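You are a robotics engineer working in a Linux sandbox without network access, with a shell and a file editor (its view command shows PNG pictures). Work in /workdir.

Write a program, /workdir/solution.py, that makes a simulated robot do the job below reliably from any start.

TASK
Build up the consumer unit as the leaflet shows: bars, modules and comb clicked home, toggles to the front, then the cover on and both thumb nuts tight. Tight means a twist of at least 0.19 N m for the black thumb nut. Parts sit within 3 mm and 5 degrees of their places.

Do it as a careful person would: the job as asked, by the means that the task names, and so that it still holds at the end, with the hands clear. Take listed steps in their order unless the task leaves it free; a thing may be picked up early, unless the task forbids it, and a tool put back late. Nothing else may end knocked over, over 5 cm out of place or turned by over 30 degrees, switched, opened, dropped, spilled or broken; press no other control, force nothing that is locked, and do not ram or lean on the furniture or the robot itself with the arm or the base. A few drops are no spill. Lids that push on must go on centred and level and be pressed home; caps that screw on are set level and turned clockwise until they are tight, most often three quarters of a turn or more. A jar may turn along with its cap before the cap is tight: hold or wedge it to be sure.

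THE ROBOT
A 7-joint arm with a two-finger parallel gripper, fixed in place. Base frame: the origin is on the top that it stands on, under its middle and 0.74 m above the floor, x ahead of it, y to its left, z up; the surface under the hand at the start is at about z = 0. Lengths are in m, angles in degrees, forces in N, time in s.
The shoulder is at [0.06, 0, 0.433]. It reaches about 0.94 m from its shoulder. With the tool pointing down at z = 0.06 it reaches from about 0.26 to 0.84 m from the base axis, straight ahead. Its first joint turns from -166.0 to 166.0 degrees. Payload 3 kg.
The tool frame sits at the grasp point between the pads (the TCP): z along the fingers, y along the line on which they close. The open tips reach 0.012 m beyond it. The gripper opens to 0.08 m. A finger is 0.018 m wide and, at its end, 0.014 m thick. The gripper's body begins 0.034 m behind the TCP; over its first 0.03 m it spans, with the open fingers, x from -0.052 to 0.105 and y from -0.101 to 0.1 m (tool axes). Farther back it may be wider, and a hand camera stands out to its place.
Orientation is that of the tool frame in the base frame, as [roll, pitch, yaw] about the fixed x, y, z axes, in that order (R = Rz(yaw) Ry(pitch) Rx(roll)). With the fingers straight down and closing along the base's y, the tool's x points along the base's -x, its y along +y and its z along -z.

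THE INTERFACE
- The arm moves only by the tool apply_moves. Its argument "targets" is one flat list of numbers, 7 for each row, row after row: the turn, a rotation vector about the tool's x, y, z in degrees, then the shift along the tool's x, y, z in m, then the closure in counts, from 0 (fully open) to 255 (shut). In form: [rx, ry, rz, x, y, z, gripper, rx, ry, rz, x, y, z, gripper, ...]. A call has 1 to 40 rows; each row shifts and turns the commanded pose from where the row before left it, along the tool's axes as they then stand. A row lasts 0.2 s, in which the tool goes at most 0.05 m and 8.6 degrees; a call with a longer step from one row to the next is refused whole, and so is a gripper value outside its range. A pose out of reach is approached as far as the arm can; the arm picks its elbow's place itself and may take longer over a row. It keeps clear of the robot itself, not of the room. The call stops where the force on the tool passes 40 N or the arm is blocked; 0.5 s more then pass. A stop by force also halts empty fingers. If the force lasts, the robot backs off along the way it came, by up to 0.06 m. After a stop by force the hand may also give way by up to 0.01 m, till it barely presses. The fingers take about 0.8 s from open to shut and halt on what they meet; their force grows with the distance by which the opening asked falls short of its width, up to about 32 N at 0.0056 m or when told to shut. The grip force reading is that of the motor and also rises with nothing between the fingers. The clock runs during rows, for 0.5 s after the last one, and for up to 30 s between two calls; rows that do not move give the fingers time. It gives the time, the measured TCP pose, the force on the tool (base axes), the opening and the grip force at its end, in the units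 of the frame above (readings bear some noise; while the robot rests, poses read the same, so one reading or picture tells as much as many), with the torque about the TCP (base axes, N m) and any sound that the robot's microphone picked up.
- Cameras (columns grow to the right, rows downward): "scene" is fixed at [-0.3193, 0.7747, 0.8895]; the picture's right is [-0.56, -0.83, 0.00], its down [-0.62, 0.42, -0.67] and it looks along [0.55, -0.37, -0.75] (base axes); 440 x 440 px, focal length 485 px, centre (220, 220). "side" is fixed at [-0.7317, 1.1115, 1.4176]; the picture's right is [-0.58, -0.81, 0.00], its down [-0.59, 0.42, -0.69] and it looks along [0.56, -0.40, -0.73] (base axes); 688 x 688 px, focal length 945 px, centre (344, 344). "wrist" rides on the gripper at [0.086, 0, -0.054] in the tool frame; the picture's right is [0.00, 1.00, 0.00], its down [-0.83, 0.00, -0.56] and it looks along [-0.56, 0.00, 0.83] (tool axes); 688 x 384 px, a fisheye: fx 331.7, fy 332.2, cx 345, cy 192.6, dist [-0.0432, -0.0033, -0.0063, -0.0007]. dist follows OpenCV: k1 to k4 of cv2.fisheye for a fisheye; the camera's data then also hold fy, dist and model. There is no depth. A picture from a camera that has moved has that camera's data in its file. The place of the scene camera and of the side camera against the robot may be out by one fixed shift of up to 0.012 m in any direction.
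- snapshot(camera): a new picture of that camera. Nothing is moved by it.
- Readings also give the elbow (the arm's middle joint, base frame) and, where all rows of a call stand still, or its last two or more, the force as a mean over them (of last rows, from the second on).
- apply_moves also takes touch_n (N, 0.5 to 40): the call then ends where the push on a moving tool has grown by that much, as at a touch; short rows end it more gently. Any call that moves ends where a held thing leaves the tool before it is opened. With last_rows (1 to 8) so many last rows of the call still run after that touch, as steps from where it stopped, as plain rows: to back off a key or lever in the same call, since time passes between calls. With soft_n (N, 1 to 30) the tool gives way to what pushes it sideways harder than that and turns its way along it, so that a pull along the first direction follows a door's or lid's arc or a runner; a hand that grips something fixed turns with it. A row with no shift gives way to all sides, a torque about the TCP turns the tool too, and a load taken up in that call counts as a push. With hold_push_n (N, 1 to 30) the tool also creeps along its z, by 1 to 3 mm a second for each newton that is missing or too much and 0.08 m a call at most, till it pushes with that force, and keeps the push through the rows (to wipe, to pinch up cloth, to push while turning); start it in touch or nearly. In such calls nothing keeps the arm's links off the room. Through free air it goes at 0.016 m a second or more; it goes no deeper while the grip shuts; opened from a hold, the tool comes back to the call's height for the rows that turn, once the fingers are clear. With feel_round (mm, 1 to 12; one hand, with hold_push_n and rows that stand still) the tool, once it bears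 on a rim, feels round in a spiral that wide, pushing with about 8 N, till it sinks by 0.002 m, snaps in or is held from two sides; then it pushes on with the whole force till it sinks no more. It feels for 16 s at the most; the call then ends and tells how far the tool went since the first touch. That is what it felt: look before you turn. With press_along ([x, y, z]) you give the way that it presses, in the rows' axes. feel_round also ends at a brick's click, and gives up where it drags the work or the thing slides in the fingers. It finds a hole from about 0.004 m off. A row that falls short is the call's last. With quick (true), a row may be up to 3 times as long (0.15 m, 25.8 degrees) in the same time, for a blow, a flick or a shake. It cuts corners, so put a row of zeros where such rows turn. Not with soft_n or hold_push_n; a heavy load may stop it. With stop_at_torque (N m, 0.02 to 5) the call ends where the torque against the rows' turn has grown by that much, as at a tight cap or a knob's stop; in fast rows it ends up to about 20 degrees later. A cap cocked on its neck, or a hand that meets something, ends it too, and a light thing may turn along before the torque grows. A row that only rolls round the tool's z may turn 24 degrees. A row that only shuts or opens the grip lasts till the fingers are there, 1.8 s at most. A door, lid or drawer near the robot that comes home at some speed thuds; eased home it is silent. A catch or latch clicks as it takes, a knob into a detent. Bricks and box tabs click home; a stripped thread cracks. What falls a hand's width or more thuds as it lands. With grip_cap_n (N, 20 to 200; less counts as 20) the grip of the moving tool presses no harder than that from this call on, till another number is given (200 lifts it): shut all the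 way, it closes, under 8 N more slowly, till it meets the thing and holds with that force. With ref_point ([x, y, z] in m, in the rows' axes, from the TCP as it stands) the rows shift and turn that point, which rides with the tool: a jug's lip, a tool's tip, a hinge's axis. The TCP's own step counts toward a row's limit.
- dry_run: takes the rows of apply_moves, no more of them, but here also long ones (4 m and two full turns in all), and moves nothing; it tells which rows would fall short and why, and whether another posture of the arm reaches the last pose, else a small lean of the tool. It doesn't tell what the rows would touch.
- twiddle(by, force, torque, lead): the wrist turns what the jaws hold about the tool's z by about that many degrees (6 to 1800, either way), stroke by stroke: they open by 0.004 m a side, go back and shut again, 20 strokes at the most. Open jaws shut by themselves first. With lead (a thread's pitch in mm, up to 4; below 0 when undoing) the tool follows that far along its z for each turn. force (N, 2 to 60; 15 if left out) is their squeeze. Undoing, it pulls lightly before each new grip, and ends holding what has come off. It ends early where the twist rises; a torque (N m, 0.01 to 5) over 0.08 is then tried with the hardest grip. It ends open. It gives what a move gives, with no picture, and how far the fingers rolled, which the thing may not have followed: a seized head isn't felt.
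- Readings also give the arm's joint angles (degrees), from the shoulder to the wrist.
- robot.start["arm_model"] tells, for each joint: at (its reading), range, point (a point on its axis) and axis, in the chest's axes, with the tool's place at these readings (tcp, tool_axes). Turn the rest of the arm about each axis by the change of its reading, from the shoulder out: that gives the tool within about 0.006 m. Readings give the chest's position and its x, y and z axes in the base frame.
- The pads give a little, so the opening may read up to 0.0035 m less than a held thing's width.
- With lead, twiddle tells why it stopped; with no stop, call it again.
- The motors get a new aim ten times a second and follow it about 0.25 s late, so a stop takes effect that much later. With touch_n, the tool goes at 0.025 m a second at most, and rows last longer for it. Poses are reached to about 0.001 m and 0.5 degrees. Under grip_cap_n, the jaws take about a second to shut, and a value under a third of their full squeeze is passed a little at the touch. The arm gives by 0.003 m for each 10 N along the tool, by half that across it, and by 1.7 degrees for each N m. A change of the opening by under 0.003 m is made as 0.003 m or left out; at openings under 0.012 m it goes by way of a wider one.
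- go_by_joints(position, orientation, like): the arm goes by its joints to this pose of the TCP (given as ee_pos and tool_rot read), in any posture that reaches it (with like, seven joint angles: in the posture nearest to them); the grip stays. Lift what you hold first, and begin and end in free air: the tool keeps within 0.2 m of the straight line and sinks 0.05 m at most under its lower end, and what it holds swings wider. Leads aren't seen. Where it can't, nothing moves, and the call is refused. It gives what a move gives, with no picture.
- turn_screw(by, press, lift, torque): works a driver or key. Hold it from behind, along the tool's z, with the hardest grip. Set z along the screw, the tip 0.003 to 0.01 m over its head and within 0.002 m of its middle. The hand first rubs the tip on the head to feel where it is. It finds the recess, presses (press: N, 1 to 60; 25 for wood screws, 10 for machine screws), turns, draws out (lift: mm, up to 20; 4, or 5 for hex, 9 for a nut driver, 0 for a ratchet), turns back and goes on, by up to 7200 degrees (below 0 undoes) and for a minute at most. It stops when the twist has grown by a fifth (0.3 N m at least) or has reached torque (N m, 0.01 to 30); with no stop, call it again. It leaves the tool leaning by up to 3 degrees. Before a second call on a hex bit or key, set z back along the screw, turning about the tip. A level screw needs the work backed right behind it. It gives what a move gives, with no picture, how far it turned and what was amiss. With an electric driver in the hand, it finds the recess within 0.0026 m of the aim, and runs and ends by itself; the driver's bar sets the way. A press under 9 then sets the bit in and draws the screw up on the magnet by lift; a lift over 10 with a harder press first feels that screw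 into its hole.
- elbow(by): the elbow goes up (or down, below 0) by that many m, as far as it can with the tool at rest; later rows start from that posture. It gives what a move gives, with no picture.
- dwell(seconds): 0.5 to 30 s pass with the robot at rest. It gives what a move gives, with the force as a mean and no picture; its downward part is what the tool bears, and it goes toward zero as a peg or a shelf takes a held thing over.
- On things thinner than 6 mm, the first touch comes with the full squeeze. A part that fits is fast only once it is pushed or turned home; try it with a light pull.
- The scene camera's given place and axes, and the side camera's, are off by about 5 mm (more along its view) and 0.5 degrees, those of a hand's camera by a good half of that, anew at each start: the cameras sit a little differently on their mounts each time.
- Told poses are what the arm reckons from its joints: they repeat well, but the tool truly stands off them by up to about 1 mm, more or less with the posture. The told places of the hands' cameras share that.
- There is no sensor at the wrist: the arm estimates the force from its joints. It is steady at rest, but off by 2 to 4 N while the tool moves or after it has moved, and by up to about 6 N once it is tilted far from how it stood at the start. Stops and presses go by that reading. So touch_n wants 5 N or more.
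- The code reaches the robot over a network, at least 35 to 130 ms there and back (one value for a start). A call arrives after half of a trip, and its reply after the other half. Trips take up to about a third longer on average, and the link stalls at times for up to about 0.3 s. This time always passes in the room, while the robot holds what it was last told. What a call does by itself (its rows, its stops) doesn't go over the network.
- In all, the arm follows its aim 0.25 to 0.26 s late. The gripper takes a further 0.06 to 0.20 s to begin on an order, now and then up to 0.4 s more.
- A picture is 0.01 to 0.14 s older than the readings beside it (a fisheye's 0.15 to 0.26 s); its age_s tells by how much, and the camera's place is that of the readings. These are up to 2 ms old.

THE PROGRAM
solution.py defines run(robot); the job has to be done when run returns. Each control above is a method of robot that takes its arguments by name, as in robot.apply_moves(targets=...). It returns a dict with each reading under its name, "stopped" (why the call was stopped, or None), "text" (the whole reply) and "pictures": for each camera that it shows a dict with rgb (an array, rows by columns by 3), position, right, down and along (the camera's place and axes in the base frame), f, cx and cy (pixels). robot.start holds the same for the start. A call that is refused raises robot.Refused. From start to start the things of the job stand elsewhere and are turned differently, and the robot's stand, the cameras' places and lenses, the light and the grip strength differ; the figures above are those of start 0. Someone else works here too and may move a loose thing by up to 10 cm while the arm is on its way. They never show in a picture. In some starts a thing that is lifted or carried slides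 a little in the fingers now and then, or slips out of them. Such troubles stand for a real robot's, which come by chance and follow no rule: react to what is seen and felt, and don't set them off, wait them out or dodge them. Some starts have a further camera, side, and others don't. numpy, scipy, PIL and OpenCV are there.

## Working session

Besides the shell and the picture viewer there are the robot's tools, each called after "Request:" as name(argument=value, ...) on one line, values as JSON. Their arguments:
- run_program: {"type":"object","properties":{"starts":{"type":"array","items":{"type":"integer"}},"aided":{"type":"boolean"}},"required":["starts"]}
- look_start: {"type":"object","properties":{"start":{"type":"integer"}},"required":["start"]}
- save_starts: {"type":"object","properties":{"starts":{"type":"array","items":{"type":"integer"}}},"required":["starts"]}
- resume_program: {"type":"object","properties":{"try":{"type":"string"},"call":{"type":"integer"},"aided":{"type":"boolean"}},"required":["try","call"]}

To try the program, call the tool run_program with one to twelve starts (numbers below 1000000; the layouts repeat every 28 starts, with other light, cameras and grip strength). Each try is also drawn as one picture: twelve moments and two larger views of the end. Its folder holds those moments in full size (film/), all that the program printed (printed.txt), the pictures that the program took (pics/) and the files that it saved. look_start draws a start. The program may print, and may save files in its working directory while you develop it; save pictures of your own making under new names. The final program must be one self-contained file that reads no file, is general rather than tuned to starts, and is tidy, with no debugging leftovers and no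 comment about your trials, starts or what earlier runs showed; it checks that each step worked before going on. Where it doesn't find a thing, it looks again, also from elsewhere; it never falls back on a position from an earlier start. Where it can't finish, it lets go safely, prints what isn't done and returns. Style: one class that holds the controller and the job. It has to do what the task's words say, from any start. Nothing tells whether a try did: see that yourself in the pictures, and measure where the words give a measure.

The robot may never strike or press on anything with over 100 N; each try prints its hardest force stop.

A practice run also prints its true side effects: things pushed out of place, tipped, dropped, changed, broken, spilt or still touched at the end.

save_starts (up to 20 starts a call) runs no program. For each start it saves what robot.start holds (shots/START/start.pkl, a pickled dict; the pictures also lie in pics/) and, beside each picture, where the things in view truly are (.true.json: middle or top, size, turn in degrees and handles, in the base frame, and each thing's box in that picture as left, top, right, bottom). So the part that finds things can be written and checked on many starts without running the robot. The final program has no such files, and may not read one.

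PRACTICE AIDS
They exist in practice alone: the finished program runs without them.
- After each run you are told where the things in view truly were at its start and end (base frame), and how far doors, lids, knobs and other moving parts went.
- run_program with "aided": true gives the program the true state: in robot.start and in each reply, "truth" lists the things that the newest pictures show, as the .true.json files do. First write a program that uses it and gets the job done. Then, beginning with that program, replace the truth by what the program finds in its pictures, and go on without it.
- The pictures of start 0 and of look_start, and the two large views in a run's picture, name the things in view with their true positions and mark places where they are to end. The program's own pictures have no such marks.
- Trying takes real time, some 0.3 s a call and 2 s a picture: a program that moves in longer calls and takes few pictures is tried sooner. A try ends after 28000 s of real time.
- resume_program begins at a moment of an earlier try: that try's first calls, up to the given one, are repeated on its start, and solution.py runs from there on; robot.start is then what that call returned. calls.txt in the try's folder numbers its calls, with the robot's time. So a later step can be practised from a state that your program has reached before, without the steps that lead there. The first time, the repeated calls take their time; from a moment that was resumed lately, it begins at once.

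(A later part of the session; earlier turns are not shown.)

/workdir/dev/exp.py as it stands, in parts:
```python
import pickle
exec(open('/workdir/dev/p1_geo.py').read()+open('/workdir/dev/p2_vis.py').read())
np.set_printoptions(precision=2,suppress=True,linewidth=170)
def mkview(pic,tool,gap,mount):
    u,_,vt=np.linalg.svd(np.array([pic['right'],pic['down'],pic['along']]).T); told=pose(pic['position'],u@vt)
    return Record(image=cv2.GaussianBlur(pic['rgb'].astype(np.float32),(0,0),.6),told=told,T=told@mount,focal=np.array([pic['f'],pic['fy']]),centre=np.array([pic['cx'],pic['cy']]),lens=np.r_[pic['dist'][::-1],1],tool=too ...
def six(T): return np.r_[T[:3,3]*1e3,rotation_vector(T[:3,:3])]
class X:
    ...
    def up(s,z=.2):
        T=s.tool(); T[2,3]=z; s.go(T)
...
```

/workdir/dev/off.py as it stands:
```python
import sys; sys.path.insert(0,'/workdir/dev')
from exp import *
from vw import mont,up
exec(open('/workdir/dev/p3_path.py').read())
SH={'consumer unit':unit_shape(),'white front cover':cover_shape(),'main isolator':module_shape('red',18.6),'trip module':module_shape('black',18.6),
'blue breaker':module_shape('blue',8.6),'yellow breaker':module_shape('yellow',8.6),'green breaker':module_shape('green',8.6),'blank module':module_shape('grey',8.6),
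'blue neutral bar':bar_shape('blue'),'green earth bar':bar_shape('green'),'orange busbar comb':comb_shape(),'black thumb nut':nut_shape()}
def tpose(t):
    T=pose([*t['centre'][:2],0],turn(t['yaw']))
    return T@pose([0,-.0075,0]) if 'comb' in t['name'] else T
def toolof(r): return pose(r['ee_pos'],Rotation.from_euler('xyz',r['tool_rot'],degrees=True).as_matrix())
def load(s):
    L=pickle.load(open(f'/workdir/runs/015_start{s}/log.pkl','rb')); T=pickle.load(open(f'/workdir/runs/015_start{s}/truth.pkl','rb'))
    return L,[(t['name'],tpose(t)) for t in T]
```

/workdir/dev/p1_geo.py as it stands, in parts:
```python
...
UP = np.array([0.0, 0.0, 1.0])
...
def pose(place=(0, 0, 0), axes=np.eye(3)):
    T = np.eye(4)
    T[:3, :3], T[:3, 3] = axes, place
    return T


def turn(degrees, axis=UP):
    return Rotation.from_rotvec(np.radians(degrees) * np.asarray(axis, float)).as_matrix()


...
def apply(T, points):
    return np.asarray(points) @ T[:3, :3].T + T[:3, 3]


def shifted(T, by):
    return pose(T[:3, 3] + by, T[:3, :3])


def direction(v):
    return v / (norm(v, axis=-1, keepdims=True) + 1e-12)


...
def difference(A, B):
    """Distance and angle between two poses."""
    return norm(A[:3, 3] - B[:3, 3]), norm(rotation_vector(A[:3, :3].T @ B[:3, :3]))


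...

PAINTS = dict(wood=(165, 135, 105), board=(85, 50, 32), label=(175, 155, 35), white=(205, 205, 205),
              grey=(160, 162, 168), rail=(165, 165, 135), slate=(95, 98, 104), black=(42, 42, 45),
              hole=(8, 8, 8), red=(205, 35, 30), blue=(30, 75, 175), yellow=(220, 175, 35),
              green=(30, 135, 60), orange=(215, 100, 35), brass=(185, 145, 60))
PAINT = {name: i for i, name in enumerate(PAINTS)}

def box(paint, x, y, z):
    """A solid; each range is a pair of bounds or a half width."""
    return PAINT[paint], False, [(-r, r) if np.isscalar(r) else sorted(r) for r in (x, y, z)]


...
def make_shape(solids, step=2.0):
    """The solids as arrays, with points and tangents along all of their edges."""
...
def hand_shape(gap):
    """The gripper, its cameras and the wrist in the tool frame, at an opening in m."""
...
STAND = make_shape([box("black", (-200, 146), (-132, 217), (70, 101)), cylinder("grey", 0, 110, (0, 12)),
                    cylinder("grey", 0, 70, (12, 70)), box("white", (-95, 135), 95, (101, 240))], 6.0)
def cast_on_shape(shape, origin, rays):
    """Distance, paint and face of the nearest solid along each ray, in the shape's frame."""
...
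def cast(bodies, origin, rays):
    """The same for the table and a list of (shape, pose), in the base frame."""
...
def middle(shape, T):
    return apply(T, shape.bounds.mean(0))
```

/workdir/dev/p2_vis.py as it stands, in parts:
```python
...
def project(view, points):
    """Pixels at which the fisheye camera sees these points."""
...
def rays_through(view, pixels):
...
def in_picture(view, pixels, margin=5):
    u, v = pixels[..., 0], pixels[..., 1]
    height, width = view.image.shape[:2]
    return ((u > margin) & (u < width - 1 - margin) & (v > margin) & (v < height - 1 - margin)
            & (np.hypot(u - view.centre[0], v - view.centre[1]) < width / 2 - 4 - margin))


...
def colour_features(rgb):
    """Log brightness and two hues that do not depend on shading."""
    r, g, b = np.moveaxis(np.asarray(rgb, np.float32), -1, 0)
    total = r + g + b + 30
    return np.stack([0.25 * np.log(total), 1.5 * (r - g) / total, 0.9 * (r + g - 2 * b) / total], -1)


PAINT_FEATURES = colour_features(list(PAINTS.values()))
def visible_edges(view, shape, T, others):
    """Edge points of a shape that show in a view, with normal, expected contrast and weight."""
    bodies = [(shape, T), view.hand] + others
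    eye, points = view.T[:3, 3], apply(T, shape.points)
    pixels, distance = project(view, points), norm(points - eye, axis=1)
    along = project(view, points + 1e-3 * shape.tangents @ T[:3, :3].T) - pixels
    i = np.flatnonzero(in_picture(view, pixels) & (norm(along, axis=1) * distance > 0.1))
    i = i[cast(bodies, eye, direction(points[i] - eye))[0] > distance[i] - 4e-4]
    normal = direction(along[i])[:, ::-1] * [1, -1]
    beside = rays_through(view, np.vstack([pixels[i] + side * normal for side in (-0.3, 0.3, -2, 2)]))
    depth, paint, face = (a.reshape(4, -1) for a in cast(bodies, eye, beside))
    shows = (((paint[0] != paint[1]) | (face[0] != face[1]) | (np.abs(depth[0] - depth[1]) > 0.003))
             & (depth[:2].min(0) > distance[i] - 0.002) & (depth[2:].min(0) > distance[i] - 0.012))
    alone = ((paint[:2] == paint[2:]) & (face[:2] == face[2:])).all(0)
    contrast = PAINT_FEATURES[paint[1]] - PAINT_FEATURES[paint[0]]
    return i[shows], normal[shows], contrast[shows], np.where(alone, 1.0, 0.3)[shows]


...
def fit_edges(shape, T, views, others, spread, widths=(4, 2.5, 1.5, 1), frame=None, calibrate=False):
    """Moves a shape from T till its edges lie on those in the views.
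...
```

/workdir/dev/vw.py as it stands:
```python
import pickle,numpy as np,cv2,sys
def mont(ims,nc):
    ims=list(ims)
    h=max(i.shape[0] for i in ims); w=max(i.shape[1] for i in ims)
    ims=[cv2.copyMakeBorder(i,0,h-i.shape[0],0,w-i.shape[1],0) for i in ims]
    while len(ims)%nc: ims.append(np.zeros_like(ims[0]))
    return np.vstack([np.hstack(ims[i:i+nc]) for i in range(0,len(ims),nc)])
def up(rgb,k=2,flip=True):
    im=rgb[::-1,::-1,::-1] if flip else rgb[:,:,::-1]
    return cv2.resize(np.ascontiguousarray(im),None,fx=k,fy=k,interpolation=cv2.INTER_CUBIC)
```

View /workdir/v/m.png

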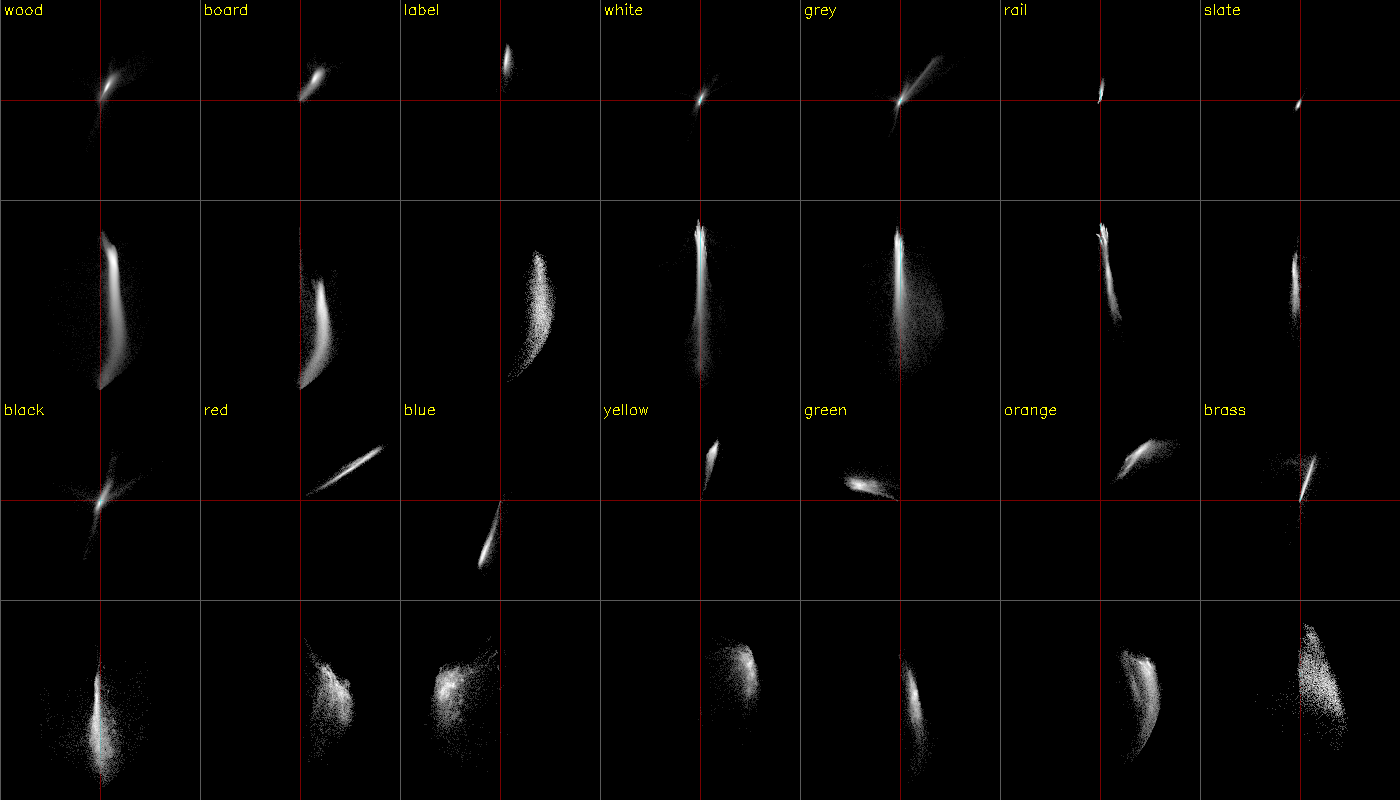

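```bash
cd /workdir; python3 - <<'EOF'
import re
s=open('dev/p1_geo.py').read()
a=s.index('PAINTS = dict('); b=s.index('PAINT = {')
s=s[:a]+'''PAINTS = dict(wood=(135, 113, 90), board=(62, 42, 27), label=(110, 96, 24), white=(180, 178, 177),
              grey=(145, 146, 149), rail=(160, 156, 140), slate=(88, 92, 101), black=(33, 33, 35),
              hole=(8, 8, 8), red=(140, 34, 32), blue=(29, 64, 138), yellow=(185, 150, 40),
              green=(34, 102, 50), orange=(175, 80, 28), brass=(140, 118, 70))
'''+s[b:]
open('dev/p1_geo.py','w').write(s)
EOF
cat > dev/p2b_find.py <<'EOF'
# ---------------------------------------------------------------- finding things by colour

EYES = np.array([turn(137.5 * i) @ turn(80 * np.sqrt(i / 90), [0, 1, 0]) @ UP for i in range(90)])


def agreement_table():
    """How surely each colour (5 bits a channel) shows each paint.  Column 0 is for hidden pixels."""
    rgb = np.array(list(product(range(4, 256, 8), repeat=3)), float)
    total, seen, likelihood = rgb.sum(1), colour_features(rgb), []
    for name, colour in PAINTS.items():
        hue = colour_features(np.outer(total / sum(colour), colour))[:, 1:]
        size, way, off = norm(hue, axis=1), direction(hue + 1e-6), seen[:, 1:] - hue
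        along, across = 0.018 + 2.5 / total + 0.2 * size, 0.015 + 2 / total + 0.09 * size
        shade = np.log(total / sum(colour))
        shade /= np.where(shade > 0, 0.35 if name == "wood" else 0.4, 0.9 if name == "wood" else 0.65)
        squares = ((off * way).sum(1) / along) ** 2 + (off * way[:, ::-1] @ [1, -1] / across) ** 2 + shade ** 2
        likelihood.append(np.exp(-squares / 2) / (along * across))
    likelihood = np.array(likelihood)
    rival = np.tile(likelihood[PAINT["wood"]], (len(PAINTS), 1))
    rival[PAINT["wood"]] = likelihood[[PAINT[p] for p in ("grey", "black", "yellow", "orange")]].max(0)
    table = likelihood / (likelihood + rival + 8)
    table[:, 0] = 0
    return table.astype(np.float32)


AGREEMENT = agreement_table()


def table_colour(pictures):
    """The commonest hue in the middle of the pictures, at its usual brightness."""
    rgb = np.vstack([p["rgb"][:260:4, 90:-90:4].reshape(-1, 3) for p in pictures]) + 1.0
    rgb = rgb[(rgb[:, 0] > 1.08 * rgb[:, 2]) & (rgb.sum(1) > 120)]
    hue = colour_features(rgb)[:, 1:]
    mode = np.median(hue, 0)
    for _ in range(8):
        near = norm(hue - mode, axis=1) < 0.05
        mode = hue[near].mean(0)
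    return np.median(rgb[near], 0)


def make_view(picture, wood, mount, hand):
    """A picture, balanced so that the table has its known colour, with its camera."""
    image = cv2.GaussianBlur(picture["rgb"].astype(np.float32), (0, 0), 0.6) * np.float32(PAINTS["wood"] / wood)
    rgb = image[::4, ::4].reshape(-1, 3)
    on_table = norm((colour_features(rgb) - PAINT_FEATURES[PAINT["wood"]])[:, 1:], axis=1) < 0.04
    if on_table.mean() > 0.03:
        image *= np.clip(sum(PAINTS["wood"]) / np.percentile(rgb[on_table].sum(1), 60), 0.6, 1.6)
    left, _, right = np.linalg.svd(np.array([picture["right"], picture["down"], picture["along"]]).T)
    told = pose(picture["position"], left @ right)
    view = Record(image=image, told=told, T=told @ mount, hand=hand, masks={},
                  focal=np.array([picture["f"], picture["fy"]]), centre=np.array([picture["cx"], picture["cy"]]),
                  lens=np.r_[picture["dist"][::-1], 1])
    height, width = image.shape[:2]
    grid = np.stack(np.meshgrid(np.arange(0.5, width, 2), np.arange(0.5, height, 2)), -1)
    view.rays = (rays_through(view, grid) @ view.T[:3, :3]).reshape(-1, 3)
    view.outside = ~in_picture(view, grid, 1)
    view.colours = np.maximum(np.minimum(image, 255).astype(int) // 8 @ [1024, 32, 1], 1).astype(np.int32)
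    return view


def hide(view, bodies):
    """Blanks the pixels that show these bodies or the hand, so that only the rest is searched."""
    hidden = view.outside.flatten()
    for shape, T in bodies + view.hand:
        key = id(shape), T.tobytes()
        if key not in view.masks:
            camera = inv(T) @ view.T
            offset, radius = shape.bounds.mean(0) - camera[:3, 3], norm(np.ptp(shape.bounds, axis=0)) / 2
            least = np.sqrt(offset @ offset - radius ** 2) if norm(offset) > radius else -np.inf
            i = np.flatnonzero(view.rays @ (offset @ camera[:3, :3]) > least)
            view.masks[key] = i[cast_on_shape(shape, camera[:3, 3], view.rays[i] @ camera[:3, :3].T)[0] < np.inf]
        hidden[view.masks[key]] = True
    hidden = cv2.resize(hidden.reshape(view.outside.shape).astype(np.uint8), view.colours.shape[::-1],
                        interpolation=cv2.INTER_NEAREST)
    view.open = np.where(cv2.dilate(hidden, np.ones((3, 3))), 0, view.colours)


def open_colours(view, points):
    u, v = np.moveaxis(project(view, points) + 0.5, -1, 0).astype(int)
    return view.open[np.clip(v, 0, len(view.open) - 1), np.clip(u, 0, view.open.shape[1] - 1)]


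def paint_share(views, paint, points):
    """How much of the paint the views show at these points."""
    hits, seen = 0.0, 1.0
    for view in views:
        colour, weight = open_colours(view, points), 1 / ((points - view.T[:3, 3]) ** 2).sum(-1)
        hits, seen = hits + weight * AGREEMENT[paint, colour], seen + weight * (colour > 0)
    return hits / seen


def resting_pose(shape, up):
    """The shape on the table with this direction of its own upward, its middle over the origin."""
    axes = Rotation.align_vectors([UP], [direction(np.array(up, float))])[0].as_matrix()
    points = shape.points @ axes.T
    return pose(-np.r_[(points.min(0) + points.max(0))[:2] / 2, points[:, 2].min()], axes)


def make_looks(shape, rest, count=120):
    """For each direction of view: points on a resting shape and beside it, with their paints."""
    rng = np.random.default_rng(0)
    margin = 0.006 + 0.05 * np.ptp(shape.bounds, axis=0).max()
    aims = apply(rest, rng.uniform(shape.bounds[0] - margin, shape.bounds[1] + margin, (900, 3)))
    points, paints = [], []
    for eye in middle(shape, rest) + 0.45 * EYES:
        rays = direction(aims - eye)
        distance, paint, _ = cast([(shape, rest)], eye, rays)
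        points.append(np.where((paint == PAINT["wood"])[:, None], aims, eye + rays * distance[:, None]))
        paints.append(paint)
    area = np.bincount(np.ravel(paints), minlength=len(PAINTS)) / np.size(paints)
    share = np.sqrt(area) * (area > 0.003)
    share /= share.sum()
    quota = np.round(count * share).astype(int)
    chosen = np.array([np.concatenate([np.resize(np.flatnonzero(paint == p), n) for p, n in enumerate(quota)])
                       for paint in paints])
    paint = np.repeat(np.arange(len(PAINTS)), quota)
    return Record(points=np.take_along_axis(np.array(points), chosen[..., None], 1), paint=paint,
                  shows=np.take_along_axis(np.array(paints), chosen, 1) == paint, share=share[quota > 0],
                  groups=(paint[:, None] == np.flatnonzero(quota)) / quota[quota > 0])


def colour_scores(looks, places, views, stride=1):
    """How well a resting shape explains the open pixels at each x, y and turn (0 to 1)."""
    spin, spot = np.exp(1j * np.radians(places[:, 2])), places[:, :2] @ [1, 1j]
    hits, seen = np.zeros((2, len(places), len(looks.share)))
    for view in views:
        eye = view.T[:3, 3]
        i = np.flatnonzero(in_picture(view, project(view, places * [1, 1, 0]), -30))
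        toward = (eye[:2] @ [1, 1j] - spot[i]) / spin[i]
        toward = np.c_[toward.real, toward.imag, np.full(len(i), eye[2] - looks.points[..., 2].mean())]
        side = (toward @ EYES.T).argmax(1)
        local = looks.points[side, ::stride]
        flat = (local[..., 0] + 1j * local[..., 1]) * spin[i, None] + spot[i, None]
        colour = open_colours(view, np.stack([flat.real, flat.imag, local[..., 2]], -1))
        weight = stride * looks.shows[side, ::stride] / (toward ** 2).sum(1)[:, None]
        hits[i] += weight * AGREEMENT[looks.paint[::stride], colour] @ looks.groups[::stride]
        seen[i] += weight * (colour > 0) @ looks.groups[::stride]
    return np.exp(np.log((hits + 0.2) / (seen + 1) + 0.03) @ looks.share)


def climb(looks, place, views, step):
    """The best x, y and turn near a given one, and its score."""
    moves = np.array(list(product((0, -1, 1), repeat=3))) * [step, step, 6]
    for scale in (1, 1, 1, 0.5, 0.5, 0.25):
        scores = colour_scores(looks, place + scale * moves, views)
        place = place + scale * moves[scores.argmax()]
    return scores.max(), place


def likely_places(looks, key, views, region, count=5):
    """The best few (score, place) of a resting shape in a region, seeded where its key paint shows."""
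    keyed = looks.points[:20, looks.paint == key][looks.shows[:20, looks.paint == key]]
    spread = keyed[:, :2].std(0)
    step = np.clip(0.7 * spread.min(), 0.005, 0.02)
    x, y = np.meshgrid(*(np.arange(lo, hi, step) for lo, hi in np.transpose(region)))
    shown = paint_share(views, key, np.stack([x, y, 0 * x + np.median(keyed[:, 2])], -1))
    inner, outer = (cv2.GaussianBlur(shown, (0, 0), k * norm(spread) / step) for k in (0.5, 1.5))
    best = np.argsort((outer - inner).ravel())[:250]
    centre = keyed[:, :2].mean(0)
    places = np.vstack([np.c_[np.c_[x.flat[best], y.flat[best]] - turn(a)[:2, :2] @ centre, 0 * best + a]
                        for a in range(0, 360, 12)])
    scores, found = colour_scores(looks, places, views, 2), []
    for _ in range(count):
        place = places[scores.argmax()]
        found.append(climb(looks, place, views, 0.7 * step))
        scores[(norm((places - place)[:, :2], axis=1) < 3 * step)
               & (np.cos(np.radians(places[:, 2] - place[2])) > 0.8)] = 0
    return sorted(found, key=lambda f: -f[0])


EOF
sed -i 's/bodies = \[(shape, T), view.hand\] + others/bodies = [(shape, T)] + view.hand + others/' dev/p2_vis.py
sed -i 's/hand=(hand_shape(gap+.002),tool))/hand=[(hand_shape(gap+.002),tool)])/' dev/exp.py
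cat >> dev/off.py <<'EOF'
exec(open('/workdir/dev/p2b_find.py').read())
KEY={'consumer unit':'white','white front cover':'white','main isolator':'red','trip module':'black','blue breaker':'blue','yellow breaker':'yellow','green breaker':'green','blank module':'grey','blue neutral bar':'blue','green earth bar':'green','orange busbar comb':'orange','black thumb nut':'black','leaflet':'white'}
SH['leaflet']=make_shape([box('white',210,(0,3),(0,297))],6.)
EOF
cat > /tmp/d.py <<'EOF'
import sys,time; sys.path.insert(0,'/workdir/dev')
from off import *
s=int(sys.argv[1]); L,T=load(s); wood=table_colour([l['pic'] for l in L[:12]]); print(wood)
ims=[]
for k in (1,2,12):
    l=L[k]; v=make_view(l['pic'],wood,np.eye(4),[(hand_shape(.082),toolof(l['read']))]); hide(v,[(STAND,np.eye(4))])
    A=lambda n:AGREEMENT[PAINT[n],v.open]
    ims+=[up(np.minimum(v.image,255).astype(np.uint8),.8),up((255*np.stack([A('wood'),A('grey'),A('black')],-1)).astype(np.uint8),.8),up((255*np.clip(np.stack([A('red')+A('yellow')+A('orange'),A('green')+A('yellow')+.5*A('orange'),A('blue')],-1),0,1)).astype(np.uint8),.8)]
cv2.imwrite('v/m.png',mont(ims,3))
EOF
python3 /tmp/d.py 1
```

```text
[120. 112. 103.]
```

View /workdir/v/m.png

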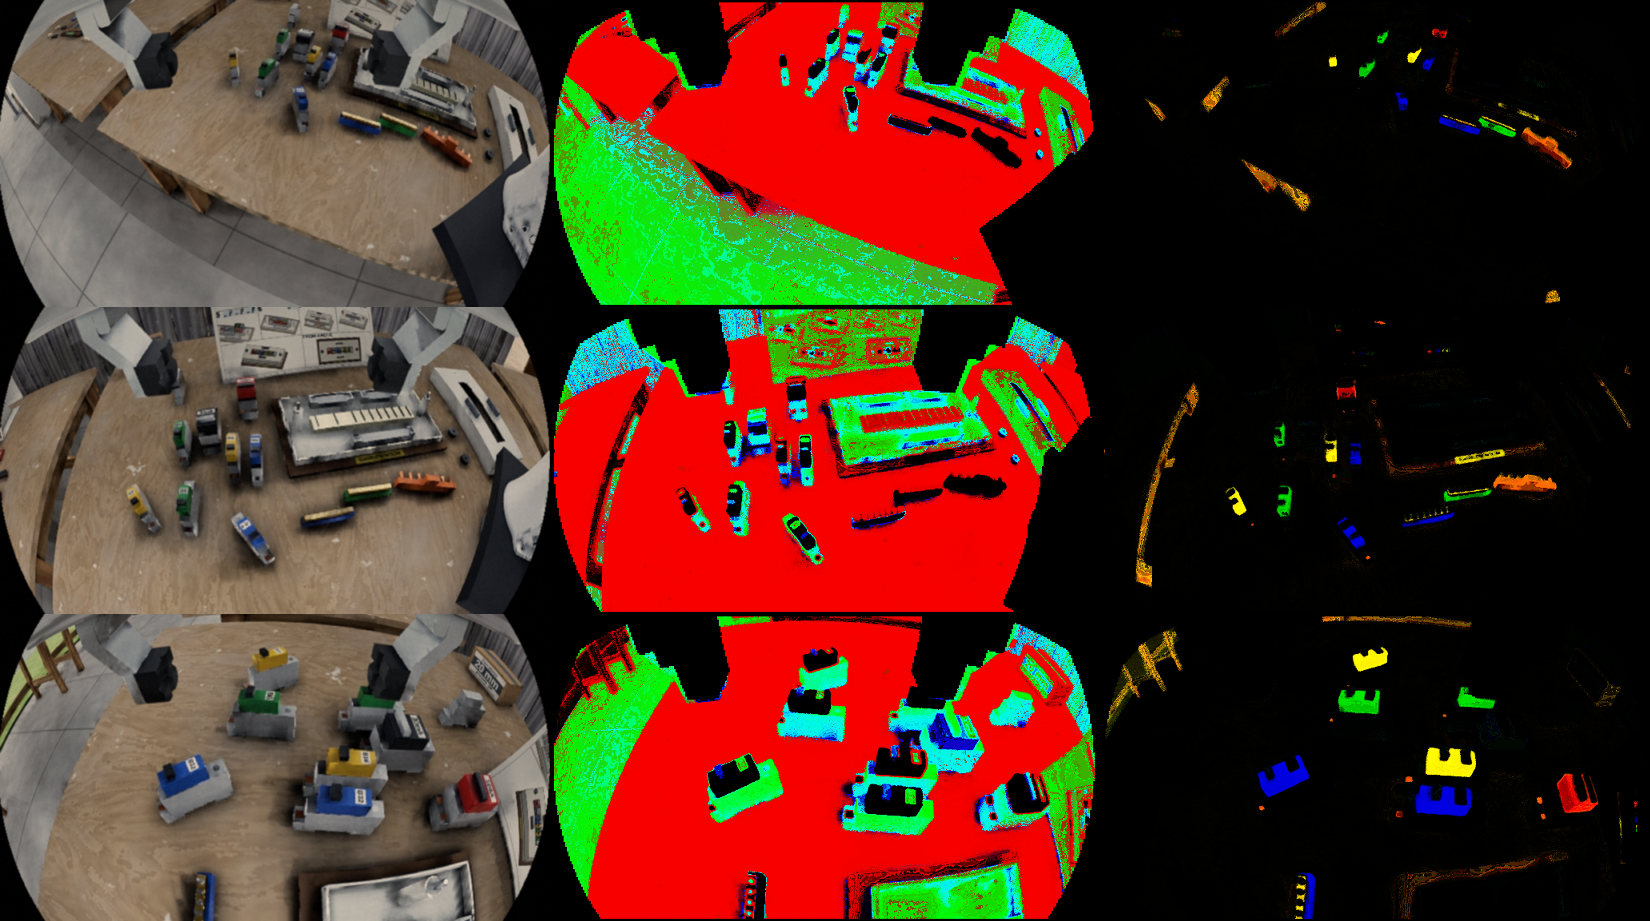

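```bash
cd /workdir; python3 - <<'EOF'
s=open('dev/p2b_find.py').read()
s=s.replace('(5 bits a channel)','(6 bits a channel)').replace('rgb = np.array(list(product(range(4, 256, 8), repeat=3)), float)','rgb = np.indices((64, 64, 64)).reshape(3, -1).T * 4 + 2.0').replace('// 8 @ [1024, 32, 1]','// 4 @ [4096, 64, 1]')
open('dev/p2b_find.py','w').write(s)
EOF
cat > /tmp/e.py <<'EOF'
import sys,time; sys.path.insert(0,'/workdir/dev')
from off import *
t=time.time(); REST={n:resting_pose(sh,(0,-.454,.891) if n=='leaflet' else (0,0,1)) for n,sh in SH.items()}
LOOK={n:make_looks(sh,REST[n]) for n,sh in SH.items()}; print('looks',time.time()-t)
order=['consumer unit','white front cover','leaflet','main isolator','blue breaker','blue breaker','yellow breaker','yellow breaker','green breaker','green breaker','trip module','blank module','blue neutral bar','green earth bar','orange busbar comb','black thumb nut','black thumb nut']
HS=hand_shape(.082)
for s in map(int,sys.argv[1:]):
    L,T=load(s); L=L[:12]; wood=table_colour([l['pic'] for l in L]); t0=time.time()
    V=[make_view(l['pic'],wood,np.eye(4),[(HS,toolof(l['read']))]) for l in L]; bodies=[(STAND,np.eye(4))]; print('== start',s,round(time.time()-t0,1))
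    for n in order:
        t=time.time()
        for v in V: hide(v,bodies)
        F=likely_places(LOOK[n],PAINT[KEY[n]],V,[[-.15,-.8],[1,.95]]); t1=time.time()-t
        P=[pose([*p[:2],0],turn(p[2]))@REST[n] for sc,p in F]
        far=[sc for sc,p in F if norm(p[:2]-F[0][1][:2])>.03]; flip=[sc for sc,p in F if norm(p[:2]-F[0][1][:2])<=.03 and np.cos(np.radians(p[2]-F[0][1][2]))<0]
        W=sorted([v for v in V if open_colours(v,middle(SH[n],P[0]))>0],key=lambda v:norm(v.T[:3,3]-P[0][:3,3]))[:(8 if 'unit' in n else 3)]
        Q,sup=fit_edges(SH[n],P[0],W,bodies,[5,5,0,0,0,4],(6,4,2.5,1.5,1),calibrate='unit' in n)
        if 'unit' in n:
            mount=inv(W[0].told)@W[0].T
            for v in V: v.T=v.told@mount; v.masks={}
        tr=[x for m,x in T if m==n]; e=e0=''
        if tr: tr=min(tr,key=lambda x:norm(x[:3,3]-Q[:3,3])); e=six(inv(tr)@Q)[[0,1,5]].round(1); e0=six(inv(tr)@P[0])[[0,1,5]].round(0)
        else: e=six(inv(bodies[1][1])@Q).round(0)
        print(f'{n[:16]:16s} {F[0][0]:.2f} other {max(far+[0]):.2f} flip {max(flip+[0]):.2f} sup {sup:.2f}',e0,e,round(t1,1),round(time.time()-t,1))
        bodies.append((SH[n],Q))
EOF
python3 /tmp/e.py 1 6
```

```text
looks 0.6480085849761963
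== start 1 0.2
consumer unit    0.74 other 0.00 flip 0.63 sup 0.62 [ 2.  3. -0.] [ 0.1  0.7 -0.4] 1.2 4.3
white front cove 0.89 other 0.62 flip 0.88 sup 0.58 [  -3.    1. -179.] [  0.4   1.  179.8] 1.4 2.1
leaflet          0.72 other 0.69 flip 0.00 sup 0.37  [-77. 200.   1. -27.  -1.   3.] 0.6 0.6
main isolator    0.59 other 0.00 flip 0.47 sup 0.52 [-2.  2. 13.] [ 0.8  0.8 -0.3] 0.6 0.8
blue breaker     0.71 other 0.66 flip 0.55 sup 0.53 [-0. -0. -1.] [ 0.   0.9 -0.3] 0.6 0.8
blue breaker     0.66 other 0.00 flip 0.54 sup 0.48 [-0.  2. -1.] [ 0.   0.7 -0.6] 0.6 0.8
yellow breaker   0.66 other 0.61 flip 0.51 sup 0.42 [ 0. -1.  1.] [-0.2  0.4 -0.7] 0.6 0.8
yellow breaker   0.61 other 0.00 flip 0.49 sup 0.43 [-2.  2.  4.] [-0.1  0.6  0.2] 0.5 0.7
green breaker    0.73 other 0.64 flip 0.61 sup 0.51 [-1.  1.  3.] [0.4 0.3 0.3] 0.6 0.8
green breaker    0.64 other 0.00 flip 0.57 sup 0.43 [-1. -1.  2.] [ 0.2 -0.2 -0.3] 0.6 0.8
trip module      0.77 other 0.68 flip 0.71 sup 0.61 [1. 2. 1.] [ 0.7  1.5 -0. ] 0.8 1.0
blank module     0.84 other 0.00 flip 0.83 sup 0.39 [   2.    3. -178.] [  1.7   2.1 179.8] 0.8 0.9
blue neutral bar 0.58 other 0.00 flip 0.57 sup 0.43 [  -1.    1. -180.] [ -0.4   0.7 180. ] 0.6 0.7
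green earth bar  0.62 other 0.00 flip 0.60 sup 0.38 [-1.  1. -0.] [-1.2 -0.2  0.5] 0.6 0.8
orange busbar co 0.78 other 0.00 flip 0.74 sup 0.43 [-1. -1. -1.] [-2.3 -0.1  0.5] 0.9 1.1
black thumb nut  0.73 other 0.73 flip 0.00 sup 0.49 [ -1.   2. -56.] [ -1.5   1.3 -55.5] 0.8 0.9
black thumb nut  0.73 other 0.00 flip 0.72 sup 0.50 [-3. -0. 56.] [-1.   0.7 55.5] 0.7 0.8
== start 6 0.2
consumer unit    0.65 other 0.55 flip 0.63 sup 0.43 [  -1.    3. -180.] [  -1.2    1.4 -179.7] 1.2 4.1
white front cove 0.91 other 0.79 flip 0.90 sup 0.68 [  -0.   -3. -180.] [   1.8   -0.9 -179.9] 1.5 2.1
leaflet          0.75 other 0.71 flip 0.00 sup 0.50  [ -43. -176.    1.   -3.   40. -166.] 0.5 0.6
main isolator    0.55 other 0.00 flip 0.42 sup 0.44 [-3.  1. -6.] [-2.5  0.3 -0.1] 0.5 0.8
blue breaker     0.69 other 0.65 flip 0.62 sup 0.44 [-3.  2. -2.] [-2.4  0.2 -2.1] 0.6 0.7
blue breaker     0.65 other 0.00 flip 0.55 sup 0.34 [-3.  1. -3.] [-3.7 -1.2 -1.7] 0.7 0.9
yellow breaker   0.60 other 0.46 flip 0.50 sup 0.38 [-2. -1.  2.] [-1.5  0.9  0. ] 0.5 0.7
yellow breaker   0.46 other 0.39 flip 0.44 sup 0.26 [-4. -0. -6.] [-4.7  1.  -0. ] 0.5 0.6
green breaker    0.70 other 0.60 flip 0.61 sup 0.49 [-5. -0. -4.] [-3.9 -1.4 -0.5] 0.5 0.7
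green breaker    0.60 other 0.00 flip 0.52 sup 0.32 [-6.  2.  9.] [-2.8  1.3  2.3] 0.7 0.9
trip module      0.82 other 0.00 flip 0.77 sup 0.44 [-1.  0. -2.] [-3.1  0.5 -0.6] 0.5 0.7
blank module     0.85 other 0.77 flip 0.83 sup 0.28 [  -3.    6. -178.] [  -3.3    2.5 -176.3] 0.5 0.6
blue neutral bar 0.47 other 0.41 flip 0.44 sup 0.33 [-1.  2.  0.] [-2.8  1.8  0.8] 0.5 0.7
green earth bar  0.56 other 0.00 flip 0.56 sup 0.31 [-6. -1.  1.] [-2.1  0.1  0.8] 0.9 1.1
orange busbar co 0.78 other 0.00 flip 0.76 sup 0.45 [-3.  2. -5.] [-1.2  2.1  0.2] 0.7 0.9
black thumb nut  0.71 other 0.70 flip 0.71 sup 0.41 [ -1.   3. -14.] [ -1.1   1.9 -14. ] 0.6 0.7
black thumb nut  0.70 other 0.00 flip 0.69 sup 0.45 [  1.   1. 164.] [ -0.3   2.1 164. ] 0.7 0.8
```

```bash
cd /workdir; df -h . | tail -1; python3 - <<'EOF'
s=open('dev/p2b_find.py').read()
a=s.index('def hide(view'); b=s.index('def open_colours')
s=s[:a]+'''def hide(view, bodies):
    """Blanks the pixels that show these bodies or the hand, so that only the rest is searched."""
    hidden, colours = view.outside.flatten(), view.colours[::2, ::2].ravel()
    for shape, T in bodies + view.hand:
        key = id(shape), T.tobytes()
        if key not in view.masks:
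            camera = inv(T) @ view.T
            offset, radius = shape.bounds.mean(0) - camera[:3, 3], norm(np.ptp(shape.bounds, axis=0)) / 2
            least = np.sqrt(offset @ offset - radius ** 2) if norm(offset) > radius else -np.inf
            i = np.flatnonzero(view.rays @ (offset @ camera[:3, :3]) > least)
            distance, paint, _ = cast_on_shape(shape, camera[:3, 3], view.rays[i] @ camera[:3, :3].T)
            view.masks[key] = i[(distance < np.inf) & (~VIVID[colours[i]] | (AGREEMENT[paint, colours[i]] > 0.3))]
        hidden[view.masks[key]] = True
    hidden = cv2.resize(hidden.reshape(view.outside.shape).astype(np.uint8), view.colours.shape[::-1],
                        interpolation=cv2.INTER_NEAREST)
    view.open = np.where(cv2.dilate(hidden, np.ones((3, 3))), 0, view.colours)


'''+s[b:]
s=s.replace('''AGREEMENT = agreement_table()
''','''AGREEMENT = agreement_table()
VIVID = AGREEMENT[[PAINT[p] for p in ("red", "blue", "yellow", "green", "orange")]].max(0) > 0.6
''')
s+='''def colour_match(shape, T, views, others):
    """How well the visible pixels of a shape show its paints, and how much of it is visible."""
    aims = apply(T, np.random.default_rng(0).uniform(*shape.bounds, (1500, 3)))
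    hits, seen, visible = np.zeros(len(PAINTS)), np.zeros(len(PAINTS)), 0.0
    for view in views:
        eye, pixels = view.T[:3, 3], project(view, aims)
        rays = direction(aims - eye)
        distance, paint, _ = cast([(shape, T)], eye, rays)
        own = paint != PAINT["wood"]
        shows = own & in_picture(view, pixels) & (cast(others + view.hand, eye, rays)[0] > distance - 0.001)
        u, v = (pixels[shows] + 0.5).astype(int).T
        weight = 1 / distance[shows] ** 2
        hits += np.bincount(paint[shows], weight * AGREEMENT[paint[shows], view.colours[v, u]], len(PAINTS))
        seen += np.bincount(paint[shows], weight, len(PAINTS))
        visible = max(visible, shows.sum() / max(own.sum(), 1))
    if not visible:
        return 0.0, 0.0
    return np.exp(np.average(np.log(hits / (seen + 1e-9) + 0.03), weights=np.sqrt(seen))), visible


def settle(shape, T, views, others, spread, frame=None):
    """Fits the edges, searching as widely as the spread asks.  Gives the pose and its quality."""
    centre = middle(shape, T)
    views = [v for v in views if in_picture(v, project(v, apply(T, shape.corners))).mean() > 0.2]
    views = sorted(views, key=lambda v: norm(v.T[:3, 3] - centre))[:4]
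    if not views:
        return T, 0.0
    widest = np.clip(max(spread[:3]) / 1000 * views[0].focal[0] / norm(views[0].T[:3, 3] - centre), 2, 9)
    T, support = fit_edges(shape, T, views, others, spread, np.geomspace(widest, 1, 5), frame)
    return T, np.sqrt(support * colour_match(shape, T, views, others)[0])


'''
open('dev/p2b_find.py','w').write(s)
EOF
cat > /tmp/f.py <<'EOF'
import sys,time; sys.path.insert(0,'/workdir/dev')
from off import *
HS=hand_shape(.082); R={}
rng=np.random.default_rng(1)
for s in map(int,sys.argv[1:]):
    L,T=load(s); wood=table_colour([l['pic'] for l in L[:12]])
    V=[make_view(l['pic'],wood,np.eye(4),[(HS,toolof(l['read']))]) for l in L]; U=dict(T)['consumer unit']
    W=[v for v in V[:12] if in_picture(v,project(v,U[:3,3]))][:4]+V[14:]
    U,sup=fit_edges(SH['consumer unit'],U,W,[(STAND,np.eye(4))],[1,1,0,0,0,.5],(4,2.5,1.5,1),calibrate=True); mount=inv(W[0].told)@W[0].T
    for v in V: v.T=v.told@mount
    B=[(SH[n],t) for n,t in T]
    for k,(n,t) in enumerate(T):
        O=B[:k]+B[k+1:]+[(STAND,np.eye(4))]
        for tag,views in [('survey',V[:12])]+[('close',[v]) for v in V[12:]]:
            m,vis=colour_match(SH[n],t,views,O)
            if vis<.6 or (tag=='close' and norm(views[0].T[:3,3]-t[:3,3])>.38): continue
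            sp=[4,4,0,0,0,4]; P,q=settle(SH[n],t,views,O,sp); qf=settle(SH[n],t@pose(axes=turn(180)),views,O,sp)[1]
            a=rng.uniform(0,360); qm=[]
            for d in (.02,.05):
                Q,x=settle(SH[n],shifted(t,turn(a)@[d,0,0]),views,O,sp); qm.append(x if difference(Q,t)[0]>.005 else 0)
            R.setdefault((n,tag),[]).append((m,q,q-qf,*qm,difference(P,t)[0]*1e3))
for (n,tag),r in sorted(R.items()):
    r=np.array(r); print(f'{n[:14]:14s} {tag:6s} {len(r):2d} match {r[:,0].min():.2f} {np.median(r[:,0]):.2f} q {r[:,1].min():.2f} {np.median(r[:,1]):.2f} flipgap {r[:,2].min():.2f} {np.median(r[:,2]):.2f} off20 {r[:,3].max():.2f} off50 {r[:,4].max():.2f} err {r[:,5].max():.1f}')
EOF
time python3 /tmp/f.py 0 1 2 4 5 6 7
```

```text
/dev/vda        252G  2.2G   80G   3% /
black thumb nu close  11 match 0.57 0.61 q 0.45 0.52 flipgap -0.00 -0.00 off20 0.16 off50 0.06 err 2.1
black thumb nu survey 14 match 0.38 0.59 q 0.37 0.55 flipgap -0.01 -0.00 off20 0.00 off50 0.07 err 4.0
blank module   close   4 match 0.96 0.97 q 0.60 0.67 flipgap 0.06 0.09 off20 0.24 off50 0.20 err 2.3
blank module   survey  7 match 0.88 0.92 q 0.50 0.64 flipgap 0.02 0.06 off20 0.00 off50 0.19 err 4.2
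blue breaker   close  33 match 0.58 0.76 q 0.57 0.72 flipgap 0.16 0.24 off20 0.32 off50 0.15 err 5.2
blue breaker   survey 14 match 0.60 0.65 q 0.45 0.56 flipgap 0.10 0.15 off20 0.45 off50 0.19 err 5.4
blue neutral b close  13 match 0.31 0.39 q 0.34 0.44 flipgap -0.01 -0.00 off20 0.29 off50 0.21 err 3.3
blue neutral b survey  7 match 0.27 0.39 q 0.29 0.41 flipgap -0.00 0.00 off20 0.37 off50 0.24 err 3.7
consumer unit  close  14 match 0.68 0.79 q 0.66 0.77 flipgap 0.08 0.10 off20 0.69 off50 0.63 err 1.5
consumer unit  survey  7 match 0.73 0.75 q 0.54 0.69 flipgap 0.08 0.10 off20 0.56 off50 0.48 err 1.6
green breaker  close  24 match 0.68 0.75 q 0.63 0.70 flipgap 0.07 0.22 off20 0.41 off50 0.20 err 4.3
green breaker  survey 14 match 0.56 0.63 q 0.42 0.54 flipgap 0.12 0.15 off20 0.32 off50 0.32 err 5.1
green earth ba close   8 match 0.33 0.43 q 0.34 0.47 flipgap -0.01 0.00 off20 0.45 off50 0.31 err 1.1
green earth ba survey  7 match 0.35 0.43 q 0.35 0.41 flipgap -0.00 0.00 off20 0.33 off50 0.20 err 3.6
main isolator  close  14 match 0.51 0.66 q 0.45 0.66 flipgap 0.20 0.27 off20 0.29 off50 0.16 err 3.4
main isolator  survey  7 match 0.46 0.55 q 0.42 0.55 flipgap 0.13 0.17 off20 0.24 off50 0.20 err 3.9
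orange busbar  close   4 match 0.80 0.85 q 0.59 0.60 flipgap -0.05 0.10 off20 0.59 off50 0.54 err 1.2
orange busbar  survey  7 match 0.70 0.74 q 0.55 0.62 flipgap 0.09 0.12 off20 0.50 off50 0.33 err 3.9
trip module    close  14 match 0.73 0.81 q 0.65 0.73 flipgap 0.13 0.16 off20 0.44 off50 0.25 err 5.3
trip module    survey  7 match 0.72 0.75 q 0.56 0.64 flipgap 0.06 0.09 off20 0.42 off50 0.21 err 4.4
white front co survey  7 match 0.82 0.89 q 0.68 0.77 flipgap -0.01 0.02 off20 0.52 off50 0.53 err 3.3
yellow breaker close  23 match 0.56 0.71 q 0.49 0.63 flipgap 0.17 0.21 off20 0.27 off50 0.18 err 3.5
yellow breaker survey 14 match 0.29 0.53 q 0.27 0.46 flipgap 0.04 0.13 off20 0.28 off50 0.17 err 5.5
real	4m41.239s
user	4m26.740s
sys	0m1.341s
```

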